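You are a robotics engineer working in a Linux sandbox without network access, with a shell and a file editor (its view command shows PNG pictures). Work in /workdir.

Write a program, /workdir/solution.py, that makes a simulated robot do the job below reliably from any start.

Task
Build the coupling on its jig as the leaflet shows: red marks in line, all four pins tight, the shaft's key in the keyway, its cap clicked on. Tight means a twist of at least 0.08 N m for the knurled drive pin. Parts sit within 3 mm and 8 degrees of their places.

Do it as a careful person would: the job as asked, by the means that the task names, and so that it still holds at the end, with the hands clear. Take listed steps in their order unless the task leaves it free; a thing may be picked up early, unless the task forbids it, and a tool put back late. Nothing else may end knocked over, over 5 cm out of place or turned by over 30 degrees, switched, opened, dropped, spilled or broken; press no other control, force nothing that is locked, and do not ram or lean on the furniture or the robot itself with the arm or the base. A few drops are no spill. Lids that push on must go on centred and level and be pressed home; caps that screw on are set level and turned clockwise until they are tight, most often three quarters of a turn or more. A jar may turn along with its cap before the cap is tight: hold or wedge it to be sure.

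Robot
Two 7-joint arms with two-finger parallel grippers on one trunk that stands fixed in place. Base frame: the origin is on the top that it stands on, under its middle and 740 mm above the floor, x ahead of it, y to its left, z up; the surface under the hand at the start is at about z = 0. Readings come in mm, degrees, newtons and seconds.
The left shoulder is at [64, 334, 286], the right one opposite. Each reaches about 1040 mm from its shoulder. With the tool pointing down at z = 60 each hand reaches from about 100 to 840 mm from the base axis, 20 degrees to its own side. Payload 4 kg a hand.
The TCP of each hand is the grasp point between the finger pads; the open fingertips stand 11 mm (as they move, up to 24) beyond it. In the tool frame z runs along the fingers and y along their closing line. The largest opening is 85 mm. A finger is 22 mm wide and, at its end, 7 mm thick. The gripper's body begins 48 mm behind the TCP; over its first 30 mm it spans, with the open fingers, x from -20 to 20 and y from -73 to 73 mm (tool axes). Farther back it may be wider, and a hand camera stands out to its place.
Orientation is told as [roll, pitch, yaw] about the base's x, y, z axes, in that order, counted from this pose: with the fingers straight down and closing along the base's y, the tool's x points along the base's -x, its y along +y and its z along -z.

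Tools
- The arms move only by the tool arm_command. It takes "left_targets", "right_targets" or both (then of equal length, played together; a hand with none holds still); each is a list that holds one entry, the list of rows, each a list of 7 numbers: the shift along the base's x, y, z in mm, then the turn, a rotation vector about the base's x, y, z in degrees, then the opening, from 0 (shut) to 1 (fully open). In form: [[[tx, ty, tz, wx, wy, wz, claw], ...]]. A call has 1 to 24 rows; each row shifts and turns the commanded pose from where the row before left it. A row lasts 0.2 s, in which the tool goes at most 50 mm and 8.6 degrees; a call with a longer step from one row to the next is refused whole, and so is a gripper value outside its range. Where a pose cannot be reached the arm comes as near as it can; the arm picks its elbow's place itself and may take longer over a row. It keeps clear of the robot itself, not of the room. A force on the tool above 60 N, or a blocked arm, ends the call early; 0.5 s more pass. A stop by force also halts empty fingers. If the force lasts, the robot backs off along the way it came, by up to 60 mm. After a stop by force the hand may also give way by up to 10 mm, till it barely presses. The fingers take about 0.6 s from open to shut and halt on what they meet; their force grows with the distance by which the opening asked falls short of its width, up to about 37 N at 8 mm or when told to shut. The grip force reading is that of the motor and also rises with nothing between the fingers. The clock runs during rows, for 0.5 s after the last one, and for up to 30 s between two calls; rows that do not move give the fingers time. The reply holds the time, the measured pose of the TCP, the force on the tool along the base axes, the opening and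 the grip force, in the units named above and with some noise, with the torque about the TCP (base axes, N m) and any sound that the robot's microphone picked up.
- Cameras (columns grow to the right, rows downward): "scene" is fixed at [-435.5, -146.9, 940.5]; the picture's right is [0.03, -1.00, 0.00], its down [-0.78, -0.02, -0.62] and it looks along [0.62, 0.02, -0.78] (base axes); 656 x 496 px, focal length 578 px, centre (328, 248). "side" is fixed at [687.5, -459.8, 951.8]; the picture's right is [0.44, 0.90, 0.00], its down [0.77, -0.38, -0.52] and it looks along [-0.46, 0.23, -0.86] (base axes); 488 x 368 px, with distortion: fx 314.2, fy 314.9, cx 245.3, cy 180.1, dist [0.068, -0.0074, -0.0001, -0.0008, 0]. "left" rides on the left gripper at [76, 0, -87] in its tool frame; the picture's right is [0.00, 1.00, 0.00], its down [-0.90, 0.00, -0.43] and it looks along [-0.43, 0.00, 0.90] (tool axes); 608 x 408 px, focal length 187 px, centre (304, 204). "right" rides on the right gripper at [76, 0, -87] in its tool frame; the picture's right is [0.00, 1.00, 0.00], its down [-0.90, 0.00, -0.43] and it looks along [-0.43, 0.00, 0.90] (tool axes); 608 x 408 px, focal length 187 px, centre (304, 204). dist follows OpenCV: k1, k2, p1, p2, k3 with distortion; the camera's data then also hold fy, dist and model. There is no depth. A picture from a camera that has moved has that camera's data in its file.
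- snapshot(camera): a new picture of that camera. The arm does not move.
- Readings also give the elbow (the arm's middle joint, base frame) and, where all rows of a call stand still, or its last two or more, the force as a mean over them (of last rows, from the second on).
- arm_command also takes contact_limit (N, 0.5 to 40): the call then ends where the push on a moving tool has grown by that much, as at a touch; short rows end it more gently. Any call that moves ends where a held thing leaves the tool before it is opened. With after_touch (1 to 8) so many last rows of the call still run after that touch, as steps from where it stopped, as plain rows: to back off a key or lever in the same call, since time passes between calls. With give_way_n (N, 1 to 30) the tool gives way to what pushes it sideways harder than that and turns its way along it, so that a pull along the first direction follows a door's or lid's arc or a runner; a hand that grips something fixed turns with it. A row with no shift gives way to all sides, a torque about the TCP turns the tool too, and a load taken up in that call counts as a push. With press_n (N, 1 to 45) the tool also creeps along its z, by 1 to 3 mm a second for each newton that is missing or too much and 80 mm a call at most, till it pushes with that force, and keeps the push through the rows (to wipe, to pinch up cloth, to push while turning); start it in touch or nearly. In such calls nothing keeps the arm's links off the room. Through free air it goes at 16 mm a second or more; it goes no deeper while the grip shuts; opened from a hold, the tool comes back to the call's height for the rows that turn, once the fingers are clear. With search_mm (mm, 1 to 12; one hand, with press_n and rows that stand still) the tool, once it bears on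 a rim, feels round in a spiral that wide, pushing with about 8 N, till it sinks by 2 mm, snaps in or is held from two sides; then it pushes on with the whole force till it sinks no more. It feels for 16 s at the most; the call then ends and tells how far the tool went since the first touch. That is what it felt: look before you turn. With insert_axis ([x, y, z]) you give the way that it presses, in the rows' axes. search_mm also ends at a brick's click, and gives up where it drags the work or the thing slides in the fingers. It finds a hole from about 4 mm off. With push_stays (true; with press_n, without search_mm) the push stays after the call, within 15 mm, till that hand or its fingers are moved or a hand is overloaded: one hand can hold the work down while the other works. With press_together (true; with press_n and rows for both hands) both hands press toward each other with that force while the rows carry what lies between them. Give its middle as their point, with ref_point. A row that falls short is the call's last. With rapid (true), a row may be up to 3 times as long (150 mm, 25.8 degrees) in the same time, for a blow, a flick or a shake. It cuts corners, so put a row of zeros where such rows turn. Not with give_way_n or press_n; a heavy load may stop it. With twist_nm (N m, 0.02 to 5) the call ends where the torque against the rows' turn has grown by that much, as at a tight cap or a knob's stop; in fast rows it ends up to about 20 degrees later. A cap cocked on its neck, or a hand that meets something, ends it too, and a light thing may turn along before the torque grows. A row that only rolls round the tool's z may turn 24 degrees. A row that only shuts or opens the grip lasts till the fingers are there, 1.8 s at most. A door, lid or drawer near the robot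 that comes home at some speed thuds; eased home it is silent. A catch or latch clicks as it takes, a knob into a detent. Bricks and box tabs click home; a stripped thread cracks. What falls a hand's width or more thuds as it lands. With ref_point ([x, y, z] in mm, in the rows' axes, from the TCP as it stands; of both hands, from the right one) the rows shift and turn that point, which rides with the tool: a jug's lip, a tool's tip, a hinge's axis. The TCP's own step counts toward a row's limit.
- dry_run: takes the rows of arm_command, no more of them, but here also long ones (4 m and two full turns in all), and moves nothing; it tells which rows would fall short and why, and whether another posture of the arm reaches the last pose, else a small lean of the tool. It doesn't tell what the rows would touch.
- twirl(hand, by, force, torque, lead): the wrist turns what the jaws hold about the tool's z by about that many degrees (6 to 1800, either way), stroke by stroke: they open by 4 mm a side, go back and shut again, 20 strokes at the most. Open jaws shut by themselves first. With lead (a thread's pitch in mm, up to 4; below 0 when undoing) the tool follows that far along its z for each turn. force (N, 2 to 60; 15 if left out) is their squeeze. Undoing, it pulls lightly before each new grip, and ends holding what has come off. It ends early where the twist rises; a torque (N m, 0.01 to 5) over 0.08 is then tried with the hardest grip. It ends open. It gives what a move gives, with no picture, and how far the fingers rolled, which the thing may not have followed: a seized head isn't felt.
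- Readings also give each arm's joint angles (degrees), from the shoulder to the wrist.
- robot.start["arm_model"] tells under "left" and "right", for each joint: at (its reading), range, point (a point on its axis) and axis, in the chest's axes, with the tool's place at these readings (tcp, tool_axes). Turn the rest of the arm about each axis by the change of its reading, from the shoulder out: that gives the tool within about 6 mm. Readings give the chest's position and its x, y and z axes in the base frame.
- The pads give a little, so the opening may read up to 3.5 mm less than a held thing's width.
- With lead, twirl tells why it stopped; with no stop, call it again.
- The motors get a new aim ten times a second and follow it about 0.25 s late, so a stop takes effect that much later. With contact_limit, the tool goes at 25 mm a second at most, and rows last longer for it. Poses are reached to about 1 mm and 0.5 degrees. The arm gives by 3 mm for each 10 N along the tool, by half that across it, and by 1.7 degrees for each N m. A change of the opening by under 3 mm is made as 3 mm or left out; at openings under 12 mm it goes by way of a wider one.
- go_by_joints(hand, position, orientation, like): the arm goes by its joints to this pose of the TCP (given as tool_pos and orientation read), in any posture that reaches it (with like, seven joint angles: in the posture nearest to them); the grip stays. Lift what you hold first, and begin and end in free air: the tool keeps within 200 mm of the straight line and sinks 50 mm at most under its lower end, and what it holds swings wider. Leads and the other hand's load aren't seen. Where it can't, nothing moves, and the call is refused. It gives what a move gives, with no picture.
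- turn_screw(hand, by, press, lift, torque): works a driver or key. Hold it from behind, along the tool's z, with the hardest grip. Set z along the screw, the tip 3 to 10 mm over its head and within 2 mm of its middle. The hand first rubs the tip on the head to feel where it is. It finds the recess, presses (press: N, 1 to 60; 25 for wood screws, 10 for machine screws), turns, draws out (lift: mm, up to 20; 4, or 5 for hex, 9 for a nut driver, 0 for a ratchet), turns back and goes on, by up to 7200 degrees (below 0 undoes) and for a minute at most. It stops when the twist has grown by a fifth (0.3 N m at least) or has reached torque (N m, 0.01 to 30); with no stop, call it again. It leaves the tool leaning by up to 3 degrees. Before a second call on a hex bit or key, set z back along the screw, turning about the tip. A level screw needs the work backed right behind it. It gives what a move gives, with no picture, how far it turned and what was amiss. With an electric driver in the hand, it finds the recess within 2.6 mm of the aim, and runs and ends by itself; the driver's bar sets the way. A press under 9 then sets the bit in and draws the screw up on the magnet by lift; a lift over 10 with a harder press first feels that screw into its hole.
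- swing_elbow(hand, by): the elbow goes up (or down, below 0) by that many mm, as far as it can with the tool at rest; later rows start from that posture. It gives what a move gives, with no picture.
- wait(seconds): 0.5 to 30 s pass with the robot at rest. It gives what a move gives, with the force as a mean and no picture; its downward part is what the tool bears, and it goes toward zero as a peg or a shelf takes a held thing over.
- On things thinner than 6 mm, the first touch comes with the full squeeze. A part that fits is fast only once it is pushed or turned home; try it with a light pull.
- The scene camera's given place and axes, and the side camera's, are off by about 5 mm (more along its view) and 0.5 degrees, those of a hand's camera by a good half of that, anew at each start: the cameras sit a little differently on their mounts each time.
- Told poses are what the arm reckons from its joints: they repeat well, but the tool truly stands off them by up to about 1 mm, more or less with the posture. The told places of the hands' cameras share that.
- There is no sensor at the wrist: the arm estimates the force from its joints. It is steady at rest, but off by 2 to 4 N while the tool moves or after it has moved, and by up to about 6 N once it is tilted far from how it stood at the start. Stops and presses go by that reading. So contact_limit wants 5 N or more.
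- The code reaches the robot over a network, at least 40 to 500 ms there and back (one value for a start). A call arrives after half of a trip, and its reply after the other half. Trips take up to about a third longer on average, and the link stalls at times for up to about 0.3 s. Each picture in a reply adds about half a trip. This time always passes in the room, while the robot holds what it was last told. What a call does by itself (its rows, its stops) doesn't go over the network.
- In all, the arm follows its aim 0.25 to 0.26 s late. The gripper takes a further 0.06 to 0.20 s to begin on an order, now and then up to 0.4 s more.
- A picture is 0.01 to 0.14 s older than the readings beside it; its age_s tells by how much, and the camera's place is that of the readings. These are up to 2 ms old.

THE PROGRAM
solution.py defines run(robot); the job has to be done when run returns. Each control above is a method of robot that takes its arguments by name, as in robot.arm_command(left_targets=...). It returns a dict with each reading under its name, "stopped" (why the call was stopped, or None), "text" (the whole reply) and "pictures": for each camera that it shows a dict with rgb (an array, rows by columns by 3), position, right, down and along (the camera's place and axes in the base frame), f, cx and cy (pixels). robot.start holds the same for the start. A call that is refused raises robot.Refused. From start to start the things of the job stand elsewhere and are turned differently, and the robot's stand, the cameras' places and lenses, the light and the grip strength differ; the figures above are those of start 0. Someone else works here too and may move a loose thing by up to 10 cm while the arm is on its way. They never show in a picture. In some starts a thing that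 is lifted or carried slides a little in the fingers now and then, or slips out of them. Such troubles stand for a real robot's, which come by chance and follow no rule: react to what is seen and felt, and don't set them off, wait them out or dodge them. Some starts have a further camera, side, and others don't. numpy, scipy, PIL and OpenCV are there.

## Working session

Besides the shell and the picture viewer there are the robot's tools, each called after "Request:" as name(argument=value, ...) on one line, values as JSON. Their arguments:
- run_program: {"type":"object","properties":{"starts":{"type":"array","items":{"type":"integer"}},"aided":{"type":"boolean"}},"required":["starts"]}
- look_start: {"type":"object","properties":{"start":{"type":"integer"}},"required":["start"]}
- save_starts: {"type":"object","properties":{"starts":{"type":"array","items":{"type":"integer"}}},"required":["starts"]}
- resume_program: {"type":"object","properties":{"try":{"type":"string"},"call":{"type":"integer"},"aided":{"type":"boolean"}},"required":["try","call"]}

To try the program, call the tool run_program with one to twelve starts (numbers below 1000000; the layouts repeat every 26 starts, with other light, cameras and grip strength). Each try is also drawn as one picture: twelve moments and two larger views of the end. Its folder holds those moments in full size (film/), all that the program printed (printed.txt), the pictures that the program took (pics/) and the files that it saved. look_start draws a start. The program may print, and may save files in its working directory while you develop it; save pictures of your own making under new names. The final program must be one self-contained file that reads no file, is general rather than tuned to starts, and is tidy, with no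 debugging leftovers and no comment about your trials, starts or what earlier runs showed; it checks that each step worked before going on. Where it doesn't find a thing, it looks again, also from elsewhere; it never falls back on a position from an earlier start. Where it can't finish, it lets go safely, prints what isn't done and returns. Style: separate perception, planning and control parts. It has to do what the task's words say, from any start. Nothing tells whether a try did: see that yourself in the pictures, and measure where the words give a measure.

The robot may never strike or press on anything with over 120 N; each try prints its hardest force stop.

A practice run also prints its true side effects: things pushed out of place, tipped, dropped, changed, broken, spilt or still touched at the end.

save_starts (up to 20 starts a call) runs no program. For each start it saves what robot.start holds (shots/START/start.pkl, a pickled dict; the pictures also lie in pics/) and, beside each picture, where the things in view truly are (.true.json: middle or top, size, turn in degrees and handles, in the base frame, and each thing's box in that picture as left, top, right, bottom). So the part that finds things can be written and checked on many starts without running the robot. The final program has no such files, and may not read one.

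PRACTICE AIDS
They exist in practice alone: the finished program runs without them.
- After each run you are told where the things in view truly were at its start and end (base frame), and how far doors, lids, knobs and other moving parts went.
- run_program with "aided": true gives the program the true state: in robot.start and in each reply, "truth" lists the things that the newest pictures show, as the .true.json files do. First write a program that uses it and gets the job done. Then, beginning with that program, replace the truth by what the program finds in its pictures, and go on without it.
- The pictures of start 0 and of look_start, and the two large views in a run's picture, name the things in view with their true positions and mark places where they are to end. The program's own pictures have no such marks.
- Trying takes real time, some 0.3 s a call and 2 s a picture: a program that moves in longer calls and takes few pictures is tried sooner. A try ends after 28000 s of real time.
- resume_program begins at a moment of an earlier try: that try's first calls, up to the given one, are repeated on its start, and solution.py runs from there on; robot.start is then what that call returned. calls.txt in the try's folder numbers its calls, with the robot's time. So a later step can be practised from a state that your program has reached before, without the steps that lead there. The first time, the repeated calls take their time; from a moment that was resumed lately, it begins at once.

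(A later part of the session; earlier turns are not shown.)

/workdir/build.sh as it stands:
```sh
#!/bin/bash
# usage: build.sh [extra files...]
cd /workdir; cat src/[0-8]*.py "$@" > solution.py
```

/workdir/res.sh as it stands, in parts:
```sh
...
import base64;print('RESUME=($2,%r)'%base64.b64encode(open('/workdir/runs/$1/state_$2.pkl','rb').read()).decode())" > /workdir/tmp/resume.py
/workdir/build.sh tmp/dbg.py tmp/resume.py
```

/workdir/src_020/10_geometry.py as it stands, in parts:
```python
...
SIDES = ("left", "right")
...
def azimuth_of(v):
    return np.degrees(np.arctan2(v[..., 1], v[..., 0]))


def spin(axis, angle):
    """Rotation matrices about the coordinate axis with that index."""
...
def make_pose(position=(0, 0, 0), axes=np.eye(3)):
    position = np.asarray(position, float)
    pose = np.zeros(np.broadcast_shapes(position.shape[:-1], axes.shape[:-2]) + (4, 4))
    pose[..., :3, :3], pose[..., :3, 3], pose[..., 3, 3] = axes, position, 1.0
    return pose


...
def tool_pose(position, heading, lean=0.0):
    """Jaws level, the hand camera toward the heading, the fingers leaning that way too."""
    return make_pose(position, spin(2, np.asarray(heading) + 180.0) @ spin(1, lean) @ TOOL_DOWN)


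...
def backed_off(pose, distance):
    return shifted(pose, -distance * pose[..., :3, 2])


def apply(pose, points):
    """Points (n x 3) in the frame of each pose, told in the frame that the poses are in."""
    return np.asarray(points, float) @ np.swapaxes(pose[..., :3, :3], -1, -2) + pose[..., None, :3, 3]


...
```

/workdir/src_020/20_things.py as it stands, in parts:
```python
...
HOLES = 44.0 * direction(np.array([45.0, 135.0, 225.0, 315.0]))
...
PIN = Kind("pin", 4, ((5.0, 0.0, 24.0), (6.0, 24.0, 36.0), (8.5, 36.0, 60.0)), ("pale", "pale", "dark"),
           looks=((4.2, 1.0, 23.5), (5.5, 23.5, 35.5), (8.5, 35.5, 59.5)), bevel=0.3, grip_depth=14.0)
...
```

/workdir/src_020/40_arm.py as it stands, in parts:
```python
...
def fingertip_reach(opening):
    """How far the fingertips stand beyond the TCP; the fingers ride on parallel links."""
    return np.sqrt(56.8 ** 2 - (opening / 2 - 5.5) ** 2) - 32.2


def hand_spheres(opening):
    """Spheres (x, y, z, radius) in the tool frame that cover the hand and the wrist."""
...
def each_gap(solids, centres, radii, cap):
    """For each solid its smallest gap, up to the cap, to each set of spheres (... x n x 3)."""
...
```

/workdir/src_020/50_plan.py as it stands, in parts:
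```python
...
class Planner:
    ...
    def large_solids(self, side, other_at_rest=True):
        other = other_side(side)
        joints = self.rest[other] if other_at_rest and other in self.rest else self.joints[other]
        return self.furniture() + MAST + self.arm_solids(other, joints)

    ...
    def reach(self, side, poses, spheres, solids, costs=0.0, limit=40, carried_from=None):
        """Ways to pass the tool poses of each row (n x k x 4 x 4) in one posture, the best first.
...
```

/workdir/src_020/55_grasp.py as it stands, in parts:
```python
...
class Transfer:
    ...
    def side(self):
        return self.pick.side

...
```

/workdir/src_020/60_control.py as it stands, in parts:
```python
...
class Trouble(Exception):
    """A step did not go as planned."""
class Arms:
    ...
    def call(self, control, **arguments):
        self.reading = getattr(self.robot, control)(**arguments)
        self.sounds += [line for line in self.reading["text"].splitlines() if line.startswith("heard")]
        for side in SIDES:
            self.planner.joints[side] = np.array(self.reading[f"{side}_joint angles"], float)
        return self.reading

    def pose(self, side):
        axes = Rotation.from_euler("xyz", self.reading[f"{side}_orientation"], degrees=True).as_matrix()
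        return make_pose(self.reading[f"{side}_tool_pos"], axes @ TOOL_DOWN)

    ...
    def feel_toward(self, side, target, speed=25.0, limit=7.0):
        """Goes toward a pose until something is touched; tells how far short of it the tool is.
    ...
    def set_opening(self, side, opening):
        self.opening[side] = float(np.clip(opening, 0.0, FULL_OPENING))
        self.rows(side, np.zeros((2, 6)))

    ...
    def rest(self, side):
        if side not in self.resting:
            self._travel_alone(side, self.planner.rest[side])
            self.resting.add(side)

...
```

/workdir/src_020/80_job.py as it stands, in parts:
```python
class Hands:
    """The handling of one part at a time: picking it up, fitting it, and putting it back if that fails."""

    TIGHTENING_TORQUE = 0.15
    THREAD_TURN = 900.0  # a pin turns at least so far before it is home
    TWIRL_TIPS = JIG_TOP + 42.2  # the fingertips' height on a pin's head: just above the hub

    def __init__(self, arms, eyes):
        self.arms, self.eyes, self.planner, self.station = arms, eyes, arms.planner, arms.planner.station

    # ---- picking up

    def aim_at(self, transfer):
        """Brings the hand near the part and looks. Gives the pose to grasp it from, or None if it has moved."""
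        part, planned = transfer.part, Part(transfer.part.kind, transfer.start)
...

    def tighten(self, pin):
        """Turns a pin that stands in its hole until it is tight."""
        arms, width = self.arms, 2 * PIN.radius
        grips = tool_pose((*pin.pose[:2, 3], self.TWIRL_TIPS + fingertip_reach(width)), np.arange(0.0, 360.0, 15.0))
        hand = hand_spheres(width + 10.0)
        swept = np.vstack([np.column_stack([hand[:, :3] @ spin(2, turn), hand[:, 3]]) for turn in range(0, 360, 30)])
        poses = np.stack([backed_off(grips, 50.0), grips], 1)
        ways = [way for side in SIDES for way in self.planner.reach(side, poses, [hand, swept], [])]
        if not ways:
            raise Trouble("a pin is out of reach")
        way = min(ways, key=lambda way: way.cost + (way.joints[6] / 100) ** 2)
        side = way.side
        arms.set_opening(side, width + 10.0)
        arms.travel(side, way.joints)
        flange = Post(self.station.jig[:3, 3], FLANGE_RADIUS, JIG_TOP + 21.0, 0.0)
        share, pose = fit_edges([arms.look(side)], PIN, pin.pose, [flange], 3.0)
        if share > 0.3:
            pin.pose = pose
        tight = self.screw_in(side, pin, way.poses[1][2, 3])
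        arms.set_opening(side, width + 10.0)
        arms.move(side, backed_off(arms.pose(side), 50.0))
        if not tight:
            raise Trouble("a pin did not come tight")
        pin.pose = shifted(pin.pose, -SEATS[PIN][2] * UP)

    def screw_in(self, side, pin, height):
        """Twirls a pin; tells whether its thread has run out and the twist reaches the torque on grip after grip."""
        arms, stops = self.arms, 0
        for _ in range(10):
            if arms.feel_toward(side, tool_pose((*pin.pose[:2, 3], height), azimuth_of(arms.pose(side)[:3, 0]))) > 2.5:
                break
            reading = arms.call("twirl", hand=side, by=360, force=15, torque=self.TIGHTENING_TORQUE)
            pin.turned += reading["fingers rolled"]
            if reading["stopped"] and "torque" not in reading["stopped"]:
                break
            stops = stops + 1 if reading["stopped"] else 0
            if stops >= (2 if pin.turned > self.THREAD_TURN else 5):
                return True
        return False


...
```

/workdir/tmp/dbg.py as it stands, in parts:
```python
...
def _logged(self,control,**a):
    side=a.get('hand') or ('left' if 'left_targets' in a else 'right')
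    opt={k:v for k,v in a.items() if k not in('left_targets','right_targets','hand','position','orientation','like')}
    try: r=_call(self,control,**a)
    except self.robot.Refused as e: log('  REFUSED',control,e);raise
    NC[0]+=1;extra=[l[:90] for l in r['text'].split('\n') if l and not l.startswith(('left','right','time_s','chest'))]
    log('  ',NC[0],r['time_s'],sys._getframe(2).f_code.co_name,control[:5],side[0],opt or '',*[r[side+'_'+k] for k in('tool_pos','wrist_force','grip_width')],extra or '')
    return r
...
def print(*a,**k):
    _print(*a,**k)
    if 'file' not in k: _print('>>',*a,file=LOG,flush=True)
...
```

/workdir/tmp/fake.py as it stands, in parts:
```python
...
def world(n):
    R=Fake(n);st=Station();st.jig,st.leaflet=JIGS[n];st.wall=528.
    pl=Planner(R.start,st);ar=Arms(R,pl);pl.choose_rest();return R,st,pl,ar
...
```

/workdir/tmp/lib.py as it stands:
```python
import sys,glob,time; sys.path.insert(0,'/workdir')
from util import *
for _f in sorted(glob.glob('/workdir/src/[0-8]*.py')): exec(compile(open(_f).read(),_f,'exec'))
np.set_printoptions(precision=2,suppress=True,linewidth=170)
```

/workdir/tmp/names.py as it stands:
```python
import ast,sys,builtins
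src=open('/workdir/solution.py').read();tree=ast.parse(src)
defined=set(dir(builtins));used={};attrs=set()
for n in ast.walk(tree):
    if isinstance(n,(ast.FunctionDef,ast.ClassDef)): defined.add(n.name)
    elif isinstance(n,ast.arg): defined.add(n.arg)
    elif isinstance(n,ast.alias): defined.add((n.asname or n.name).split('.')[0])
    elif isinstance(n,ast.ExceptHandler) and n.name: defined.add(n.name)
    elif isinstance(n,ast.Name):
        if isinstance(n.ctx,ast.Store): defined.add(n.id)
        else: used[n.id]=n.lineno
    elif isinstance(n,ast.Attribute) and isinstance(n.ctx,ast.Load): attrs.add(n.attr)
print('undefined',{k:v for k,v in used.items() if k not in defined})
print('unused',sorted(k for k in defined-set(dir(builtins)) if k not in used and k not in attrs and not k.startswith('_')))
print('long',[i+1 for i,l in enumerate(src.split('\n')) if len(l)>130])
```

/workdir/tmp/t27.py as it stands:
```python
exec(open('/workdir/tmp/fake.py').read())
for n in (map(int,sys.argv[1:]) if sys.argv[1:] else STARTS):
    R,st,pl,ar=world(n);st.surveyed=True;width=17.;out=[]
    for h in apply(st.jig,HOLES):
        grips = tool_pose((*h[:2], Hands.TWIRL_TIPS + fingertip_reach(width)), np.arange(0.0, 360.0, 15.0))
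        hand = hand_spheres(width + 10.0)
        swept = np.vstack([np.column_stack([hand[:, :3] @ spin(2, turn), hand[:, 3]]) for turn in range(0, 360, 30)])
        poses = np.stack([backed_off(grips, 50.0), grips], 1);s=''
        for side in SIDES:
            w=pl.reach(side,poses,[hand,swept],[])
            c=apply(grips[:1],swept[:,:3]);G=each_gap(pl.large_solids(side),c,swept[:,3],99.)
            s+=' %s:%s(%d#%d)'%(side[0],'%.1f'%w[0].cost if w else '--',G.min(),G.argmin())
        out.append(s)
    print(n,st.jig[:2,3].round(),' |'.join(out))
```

```bash
cd /workdir && python3 - <<'E'
p='src/80_job.py';s=open(p).read()
s=s.replace('''    THREAD_TURN = 900.0  # a pin turns at least so far before it is home
''','''    THREAD_TURN = 900.0  # a pin turns at least so far before it is home
    STROKE = 60.0  # the hand swings no farther either way, so that it needs little room
''')
s=s.replace('''        swept = np.vstack([np.column_stack([hand[:, :3] @ spin(2, turn), hand[:, 3]]) for turn in range(0, 360, 30)])
''','''        swept = np.vstack([np.column_stack([hand[:, :3] @ turn, hand[:, 3]])
                           for turn in spin(2, np.linspace(-self.STROKE, self.STROKE, 7))])
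''')
s=s.replace('''        tight = self.screw_in(side, pin, way.poses[1][2, 3])
''','''        tight = self.screw_in(side, pin, make_pose((*pin.pose[:2, 3], way.poses[1][2, 3]), way.poses[1][:3, :3]))
''')
s=s.replace('''    def screw_in(self, side, pin, height):''','''    def screw_in(self, side, pin, grip):''')
s=s.replace('''        for _ in range(10):
            if arms.feel_toward(side, tool_pose((*pin.pose[:2, 3], height), azimuth_of(arms.pose(side)[:3, 0]))) > 2.5:
                break
            reading = arms.call("twirl", hand=side, by=360, force=15, torque=self.TIGHTENING_TORQUE)
''','''        for _ in range(40):
            if arms.feel_toward(side, grip) > 2.5:
                break
            reading = arms.call("twirl", hand=side, by=self.STROKE, force=15, torque=self.TIGHTENING_TORQUE)
''')
open(p,'w').write(s)
p='tmp/dbg.py';s=open(p).read()
s=s.replace("for k in('tool_pos','wrist_force','grip_width')],extra or '')","for k in('tool_pos','wrist_force','grip_width')+(('orientation','ft_torque') if 'screw_in' in [sys._getframe(i).f_code.co_name for i in range(1,6)] else ())],extra or '')")
open(p,'w').write(s)
p='tmp/t27.py';s=open(p).read()
s=s.replace("for turn in range(0, 360, 30)","for turn in range(-60, 61, 20)").replace("s+=' %s:%s(%d#%d)'%(side[0],'%.1f'%w[0].cost if w else '--',G.min(),G.argmin())","s+=' %s:%s(%d)'%(side[0],'%.1f'%w[0].cost if w else '--',len(w))")
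open(p,'w').write(s)
E
python3 tmp/t27.py 4 6 11 14 15 21 22; ./build.sh tmp/dbg.py
```

```text
4 [ 250. -220.]  l:0.2(23) r:--(0) | l:0.1(24) r:0.6(24) | l:0.1(24) r:0.5(24) | l:0.1(24) r:1.3(24)
6 [250. 280.]  l:--(0) r:0.1(24) | l:0.6(24) r:0.1(24) | l:1.2(24) r:0.1(24) | l:--(0) r:0.3(11)
11 [200. 230.]  l:--(0) r:0.1(22) | l:1.2(24) r:0.1(24) | l:--(0) r:0.1(24) | l:--(0) r:--(0)
14 [150. 180.]  l:--(0) r:0.2(24) | l:1.2(24) r:0.1(24) | l:--(0) r:0.2(22) | l:--(0) r:1.3(2)
15 [ 200. -170.]  l:0.1(22) r:--(0) | l:0.1(24) r:1.2(24) | l:0.2(24) r:0.5(24) | l:0.2(24) r:1.2(24)
21 [ 262. -262.]  l:0.1(24) r:1.4(24) | l:0.1(24) r:0.5(24) | l:0.1(24) r:0.7(24) | l:0.2(23) r:--(0)
22 [150. 180.]  l:--(0) r:0.1(24) | l:1.2(24) r:0.1(24) | l:--(0) r:0.2(22) | l:--(0) r:1.3(2)
```

Request:
run_program(starts=[11,14], aided=true)

```text
start 11: the program ran to its end; ended at 1432 s after 458 calls; force stops 0; side effects: none; picture: runs/022_start11/film.png
truly, at the start (base frame, mm): buffer bush middle [239.0, 366.0, 12.0], turned 160.0 degrees; buffer bush middle [338.0, 166.0, 12.0], turned 100.0 degrees; buffer bush middle [96.0, 236.0, 12.0], turned -107.0 degrees; buffer bush middle [270.0, 46.0, 12.0], turned -168.0 degrees; centring spigot middle [294.0, 226.0, 17.0], turned 80.0 degrees; bronze spacer middle [258.0, 422.0, 5.0], turned 86.0 degrees; coupling flange middle [256.0, 588.0, 15.0], turned -139.0 degrees; keyed shaft middle [30.0, 219.0, 38.0], turned -26.0 degrees; shaft cap middle [213.0, 136.0, 9.0], turned -78.0 degrees; knurled drive pin middle [333.0, 299.0, 9.0], turned -48.0 degrees; knurled drive pin middle [256.0, -155.0, 9.0], turned 40.0 degrees; knurled drive pin middle [49.0, 159.0, 9.0], turned -138.0 degrees; knurled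 drive pin middle [295.0, 112.0, 9.0], turned 41.0 degrees; leaflet middle [493.0, 179.0, 133.0], turned -84.0 degrees; buffer box middle [600.0, 690.0, 26.0], turned -82.0 degrees
truly, at the end (base frame, mm): buffer bush middle [230.0, 261.0, 58.0], turned 75.0 degrees; buffer bush middle [168.0, 199.0, 58.0], turned 135.0 degrees; buffer bush middle [168.0, 261.0, 58.0], turned -107.0 degrees; buffer bush middle [231.0, 199.0, 58.0], turned 133.0 degrees; centring spigot middle [200.0, 230.0, 63.0], turned 98.0 degrees; bronze spacer middle [200.0, 230.0, 67.0], turned 99.0 degrees; coupling flange middle [199.0, 230.0, 87.0], turned -90.0 degrees; keyed shaft middle [30.0, 219.0, 38.0], turned -26.0 degrees; shaft cap middle [213.0, 136.0, 9.0], turned -78.0 degrees; knurled drive pin middle [231.0, 199.0, 80.0], turned -62.0 degrees; knurled drive pin middle [230.0, 261.0, 80.0], turned 58.0 degrees; knurled drive pin middle [168.0, 261.0, 85.0], turned 18.0 degrees; knurled drive pin middle [169.0, 199.0, 80.0], turned -89.0 degrees
put on the flange, red marks in line: the flange did not go in
tighten pin 4: a pin is out of reach
tighten pin 4: a pin is out of reach
tighten pin 4: a pin is out of reach
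tighten pin 4: a pin is out of reach
tighten pin 4: a pin is out of reach
tighten pin 4: a pin is out of reach
Not done: tighten pin 4; put in the shaft, key in the keyway; click on the cap

start 14: the program ran to its end; ended at 2203 s after 563 calls; force stops 0; side effects: none; picture: runs/022_start14/film.png
truly, at the start (base frame, mm): buffer bush middle [163.0, -23.0, 12.0], turned -126.0 degrees; buffer bush middle [-58.0, 129.0, 12.0], turned 112.0 degrees; buffer bush middle [42.0, 123.0, 12.0], turned -156.0 degrees; buffer bush middle [242.0, 14.0, 12.0], turned 31.0 degrees; centring spigot middle [264.0, 377.0, 17.0], turned -177.0 degrees; bronze spacer middle [296.0, 242.0, 5.0], turned 166.0 degrees; coupling flange middle [10.0, 555.0, 15.0], turned 71.0 degrees; keyed shaft middle [-65.0, 341.0, 38.0], turned -156.0 degrees; shaft cap middle [275.0, 332.0, 9.0], turned 51.0 degrees; knurled drive pin middle [6.0, 203.0, 9.0], turned 107.0 degrees; knurled drive pin middle [219.0, -69.0, 9.0], turned 53.0 degrees; knurled drive pin middle [277.0, 105.0, 9.0], turned -46.0 degrees; knurled drive pin middle [138.0, -152.0, 9.0], turned 75.0 degrees; buffer box middle [550.0, 640.0, 26.0], turned -82.0 degrees; leaflet middle [472.0, 219.0, 133.0], turned -83.0 degrees
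truly, at the end (base frame, mm): buffer bush middle [119.0, 211.0, 58.0], turned -105.0 degrees; buffer bush middle [181.0, 211.0, 58.0], turned 15.0 degrees; buffer bush middle [119.0, 149.0, 58.0], turned -165.0 degrees; buffer bush middle [182.0, 149.0, 58.0], turned 15.0 degrees; centring spigot middle [150.0, 180.0, 63.0], turned -100.0 degrees; bronze spacer middle [150.0, 180.0, 67.0], turned 166.0 degrees; coupling flange middle [150.0, 180.0, 87.0], turned -90.0 degrees; keyed shaft middle [149.0, 180.0, 118.0], turned -88.0 degrees; shaft cap middle [150.0, 180.0, 150.0], turned -26.0 degrees; knurled drive pin middle [182.0, 149.0, 80.0], turned -86.0 degrees; knurled drive pin middle [119.0, 149.0, 80.0], turned 178.0 degrees; knurled drive pin middle [181.0, 212.0, 80.0], turned 21.0 degrees; knurled drive pin middle [119.0, 211.0, 80.0], turned -134.0 degrees
The coupling is built.
```

```bash
cd /workdir && grep "twirl" -B1 runs/022_start14/log.txt | sed "s/{'by': 60.0, 'force': 15, 'torque': 0.15}//; s/{'contact_limit': 7.0}//" | sed -n '1,4p;30,42p' | cut -c1-220; grep -c twirl runs/022_start14/log.txt; grep -n "did not go in" -B32 runs/022_start11/log.txt | cut -c1-230 | head -24
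cat > tmp/t28.py <<'E'
exec(open('/workdir/tmp/fake.py').read())
for n in (11,14):
    R,st,pl,ar=world(n);st.surveyed=True;width=17.;h=apply(st.jig,HOLES)[3];print(h,pl.rest['left'])
    grips = tool_pose((*h[:2], Hands.TWIRL_TIPS + fingertip_reach(width)), np.arange(0.0, 360.0, 15.0));hand = hand_spheres(width + 10.0)
    G=each_gap(pl.large_solids('right'),apply(grips,hand[:,:3]),hand[:,3],99.)
    print(G.min(0).round(),G.argmin(0))
E
python3 tmp/t28.py
```

```text
   323 974.3 move arm_c r  [119.3, 148.6, 128.6] [0.7, 0.6, 0.3] 26.0 [0.0, -0.2, -89.9] [-0.03, 0.34, 0.05] 
   324 981.0 tighten twirl r  [118.6, 148.8, 129.2] [-0.7, 0.2, 0.7] 26.0 [-0.4, 0.0, -150.0] [-0.01, 0.09, -0.15] ['fingers rolled: 60.0', 'strokes: 1']
   325 985.0 move arm_c r  [119.2, 148.7, 128.9] [-0.8, 1.2, 0.1] 26.0 [0.1, 0.1, -90.3] [-0.26, 0.0, -0.14] 
   326 991.7 tighten twirl r  [119.0, 149.0, 128.7] [0.3, 1.3, 1.2] 26.0 [0.0, 0.1, -150.1] [-0.17, 0.15, -0.1] ['fingers rolled: 60.0', 'strokes: 1']
   352 1127.7 tighten twirl r  [119.1, 148.7, 129.2] [-0.5, 0.5, 0.6] 26.0 [-0.2, 0.0, -150.0] [-0.05, 0.18, -0.18] ['fingers rolled: 60.0', 'strokes: 1']
   353 1131.6 move arm_c r  [119.1, 149.2, 129.3] [0.1, 0.2, 0.0] 26.0 [0.3, 0.1, -90.3] [-0.06, 0.2, -0.16] 
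   354 1138.3 tighten twirl r  [119.6, 149.2, 129.2] [0.1, 0.4, 1.6] 26.0 [0.1, 0.1, -150.1] [-0.05, 0.16, -0.08] ['fingers rolled: 60.0', 'strokes: 1']
   355 1142.2 move arm_c r  [119.7, 148.6, 129.4] [0.4, -0.3, 0.0] 26.0 [0.0, 0.2, -90.0] [0.04, 0.24, -0.07] 
   356 1148.7 tighten twirl r  [119.1, 148.7, 129.2] [-0.1, 0.1, 0.6] 26.0 [0.0, 0.1, -150.0] [0.2, 0.26, -0.15] ['fingers rolled: 60.0', 'strokes: 1']
   357 1152.6 move arm_c r  [119.3, 148.8, 129.7] [-0.4, 0.3, 0.3] 26.0 [-0.1, -0.1, -89.9] [-0.05, 0.14, -0.05] 
   358 1166.8 tighten twirl r  [119.0, 149.8, 129.6] [0.1, 0.0, 0.6] 26.0 [-0.3, 0.0, -108.8] [0.11, 0.47, -0.1] ['fingers rolled: 42.0', 'strokes: 2', 'stopped: the twist at the wrist rose to the torque asked for']
   359 1168.9 move arm_c r  [119.6, 149.4, 128.9] [0.8, -0.6, 0.2] 26.0 [-0.2, 0.1, -90.1] [0.01, 0.38, -0.18] 
   360 1180.7 tighten twirl r  [118.6, 149.7, 128.9] [0.0, 0.4, 0.6] 26.0 [-0.4, 0.0, -98.4] [0.11, 0.2, -0.11] ['fingers rolled: 2.0', 'strokes: 2', 'stopped: the twist at the wrist rose to the torque asked for']
--
   366 1192.2 move arm_c r  [182.4, 149.1, 129.3] [-0.8, 1.0, 1.3] 26.0 [-0.1, -0.1, -105.2] [-0.14, 0.05, -0.14] 
   367 1199.0 tighten twirl r  [181.4, 149.1, 128.9] [-0.3, 0.4, 0.3] 26.0 [0.1, 0.3, -165.3] [-0.07, 0.25, -0.16] ['fingers rolled: 60.0', 'strokes: 1']
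   368 1202.9 move arm_c r  [182.6, 149.3, 128.8] [0.2, 0.6, 1.1] 26.0 [0.0, -0.3, -105.1] [-0.09, 0.18, 0.08] 
79
207-   178 419.5 set_opening arm_c l  [-199.6, 591.4, 447.7] [-1.7, -0.3, -0.3] 61.2 
208-   179 423.1 <genexpr> go_by r  [547.5, -238.0, 295.9] [-0.1, 1.4, -0.3] 50.7 
209-   180 426.7 <genexpr> go_by r  [271.8, -630.6, 447.8] [-0.1, 0.1, -0.3] 50.7 
210-   181 429.0 <genexpr> go_by l  [-10.7, 708.3, 247.8] [-3.3, 0.6, 1.7] 61.2 
211-   182 431.4 <genexpr> go_by l  [264.5, 573.8, 97.6] [-0.3, 0.7, -0.7] 61.2 
212-   183 look left confirm
213-     refine flange 0.72 err [-0.6  0.   0. ] tilt 0/0 yaw 0
214-   184 433.2 move arm_c l  [260.6, 579.8, 69.3] [-1.2, -1.0, 1.9] 61.2 
215-   185 434.4 move arm_c l  [260.9, 579.9, 68.5] [-2.3, -1.1, 0.2] 61.2 
216-   186 436.7 move arm_c l {'contact_limit': 7.0} [257.0, 585.3, 39.3] [-1.5, -0.2, 0.9] 61.2 
217-   187 438.1 set_opening arm_c l  [257.4, 585.2, 39.5] [-1.5, -1.1, 0.9] 41.7 
218-   188 445.3 move arm_c l  [257.2, 585.7, 59.5] [-1.7, -0.1, -4.3] 41.7 
219-   189 449.2 <genexpr> go_by l  [262.9, 412.2, 56.6] [-0.7, 0.3, -2.1] 41.7 
220-   190 451.0 <genexpr> go_by l  [340.5, 320.7, 135.7] [0.5, -0.9, -4.3] 41.7 
221-   191 452.6 <genexpr> go_by l  [203.2, 230.0, 136.1] [-3.9, 0.5, -2.5] 41.7 
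222-   192 look left see_coupling
223-     in hand err [-1.1  0.3  4.6] tilt 1/0 yaw 1 base [199.4 230.2] -176.6
224-   193 454.5 move arm_c l {'contact_limit': 7.0} [202.3, 230.4, 123.5] [-1.5, -0.1, -3.2] 41.7 
225-   194 455.6 move arm_c l  [203.1, 230.1, 123.5] [-0.1, -1.0, -4.6] 41.7 
226-   195 457.6 move arm_c l {'contact_limit': 6.0} [202.5, 230.3, 115.6] [-2.7, -0.2, -3.5] 41.7 ['stopped in row 7 (left hand): the force on the tool changed by as much as was asked; the c']
227-   196 458.9 move arm_c l {'contact_limit': 6.0} [202.4, 230.3, 115.6] [-2.8, 0.0, -2.6] 41.7 ['stopped in row 3 (left hand): the force on the tool changed by as much as was asked; the c']
228-   197 465.7 insert arm_c l {'press_n': 9.0, 'insert_axis': [0, 0, -1], 'search_mm': 5.0} [201.5, 228.3, 115.9] [-0.2, 2.3, -1.7] 41.7 ['the left tool went since the first touch: [-0.9, -1.9, 0.4]', 'stopped in row 8 (left han
229-   198 467.3 move arm_c l  [201.5, 228.0, 135.8] [-1.1, 1.8, -2.9] 41.7 
230-   199 468.4 carry_out wait r {'seconds': 0.5} [272.2, -630.6, 447.6] [-0.1, -0.1, -0.2] 50.7 
[168.89 261.11   0.  ] [-135.    8.    0.   72.    0.  100.    0.]
[ 14.  15.   3.  -5.  -7.  -3. -18. -28. -31. -27. -31. -31. -26. -17.  -4.  -5.  -7.  -3.   7.  15.   8.   5.   5.   8.] [7 7 7 7 7 7 8 8 8 8 7 8 8 8 8 7 7 7 7 8 8 8 7 7]
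[118.89 211.11   0.  ] [-115.    8.    0.   72.    0.  100.    0.]
[  6.  -1.  -3.   2. -11. -21. -25. -24. -27. -25. -23. -16.  -6.  -1.  -3.   2.  11.  21.  15.   9.   8.  12.  19.  17.] [7 7 7 7 8 8 8 7 7 8 8 8 8 7 7 7 7 8 7 7 7 7 7 7]
```

```bash
cd /workdir && python3 - <<'E'
p='src/80_job.py';s=open(p).read()
s=s.replace("np.linspace(-self.STROKE, self.STROKE, 7)","np.linspace(-self.STROKE - 5.0, 15.0, 6)")
s=s.replace("# the hand swings no farther either way, so that it needs little room","# short, so that the hand needs little room")
open(p,'w').write(s)
p='tmp/t27.py';s=open(p).read()
s=s.replace("for turn in range(-60, 61, 20)","for turn in np.linspace(-65,15,6)")
open(p,'w').write(s)
E
python3 tmp/t27.py 6 11 14 22; ./build.sh tmp/dbg.py
```

```text
6 [250. 280.]  l:--(0) r:0.1(24) | l:0.6(24) r:0.1(24) | l:1.2(24) r:0.1(24) | l:--(0) r:0.2(14)
11 [200. 230.]  l:--(0) r:0.1(22) | l:1.2(24) r:0.1(24) | l:--(0) r:0.1(24) | l:--(0) r:1.0(3)
14 [150. 180.]  l:--(0) r:0.2(24) | l:1.2(24) r:0.1(24) | l:--(0) r:0.3(22) | l:--(0) r:0.7(4)
22 [150. 180.]  l:--(0) r:0.1(24) | l:1.2(24) r:0.1(24) | l:--(0) r:0.2(22) | l:--(0) r:0.6(4)
```

```bash
cd /workdir && python3 - <<'E'
p='src/80_job.py';s=open(p).read()
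a=s.index('    def tighten(self, pin):');b=s.index('        side = way.side\n        arms.set_opening(side, width + 10.0)')
s=s[:a]+'''    def stance_at(self, pin, stroke):
        """The best way for an arm to take a pin's head from above with room to roll by a stroke, or None."""
        width = 2 * PIN.radius
        grips = tool_pose((*pin.pose[:2, 3], self.TWIRL_TIPS + fingertip_reach(width)), np.arange(0.0, 360.0, 7.5))
        hand = hand_spheres(width + 10.0)
        swept = np.vstack([np.column_stack([hand[:, :3] @ turn.T, hand[:, 3]])
                           for turn in spin(2, np.linspace(-10.0, stroke + 5.0, 6))])
        poses = np.stack([backed_off(grips, 50.0), grips], 1)
        ways = [way for side in SIDES for way in self.planner.reach(side, poses, [hand, swept], [])]
        return min(ways, key=lambda way: way.cost + (way.joints[6] / 100) ** 2, default=None)

    def tighten(self, pin):
        """Turns a pin that stands in its hole until it is tight."""
        arms, width = self.arms, 2 * PIN.radius
        for stroke in self.STROKES:
            way = self.stance_at(pin, stroke)
            if way:
                break
        else:
            raise Trouble("a pin is out of reach")
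'''+s[b:]
s=s.replace("    STROKE = 60.0  # short, so that the hand needs little room","    STROKES = (60.0, 24.0)  # the shorter one is for tight spots")
s=s.replace("way.poses[1][:3, :3]))\n","way.poses[1][:3, :3]), stroke)\n")
s=s.replace("def screw_in(self, side, pin, grip):","def screw_in(self, side, pin, grip, stroke):").replace("for _ in range(40):\n            if arms.feel_toward(side, grip)","for _ in range(int(2400 / stroke)):\n            if arms.feel_toward(side, grip)").replace("by=self.STROKE,","by=stroke,")
open(p,'w').write(s)
E
./build.sh && python3 tmp/names.py; ./build.sh tmp/dbg.py
```

```text
undefined {}
unused []
long [476, 775, 1271, 1469, 1517, 1803]
```

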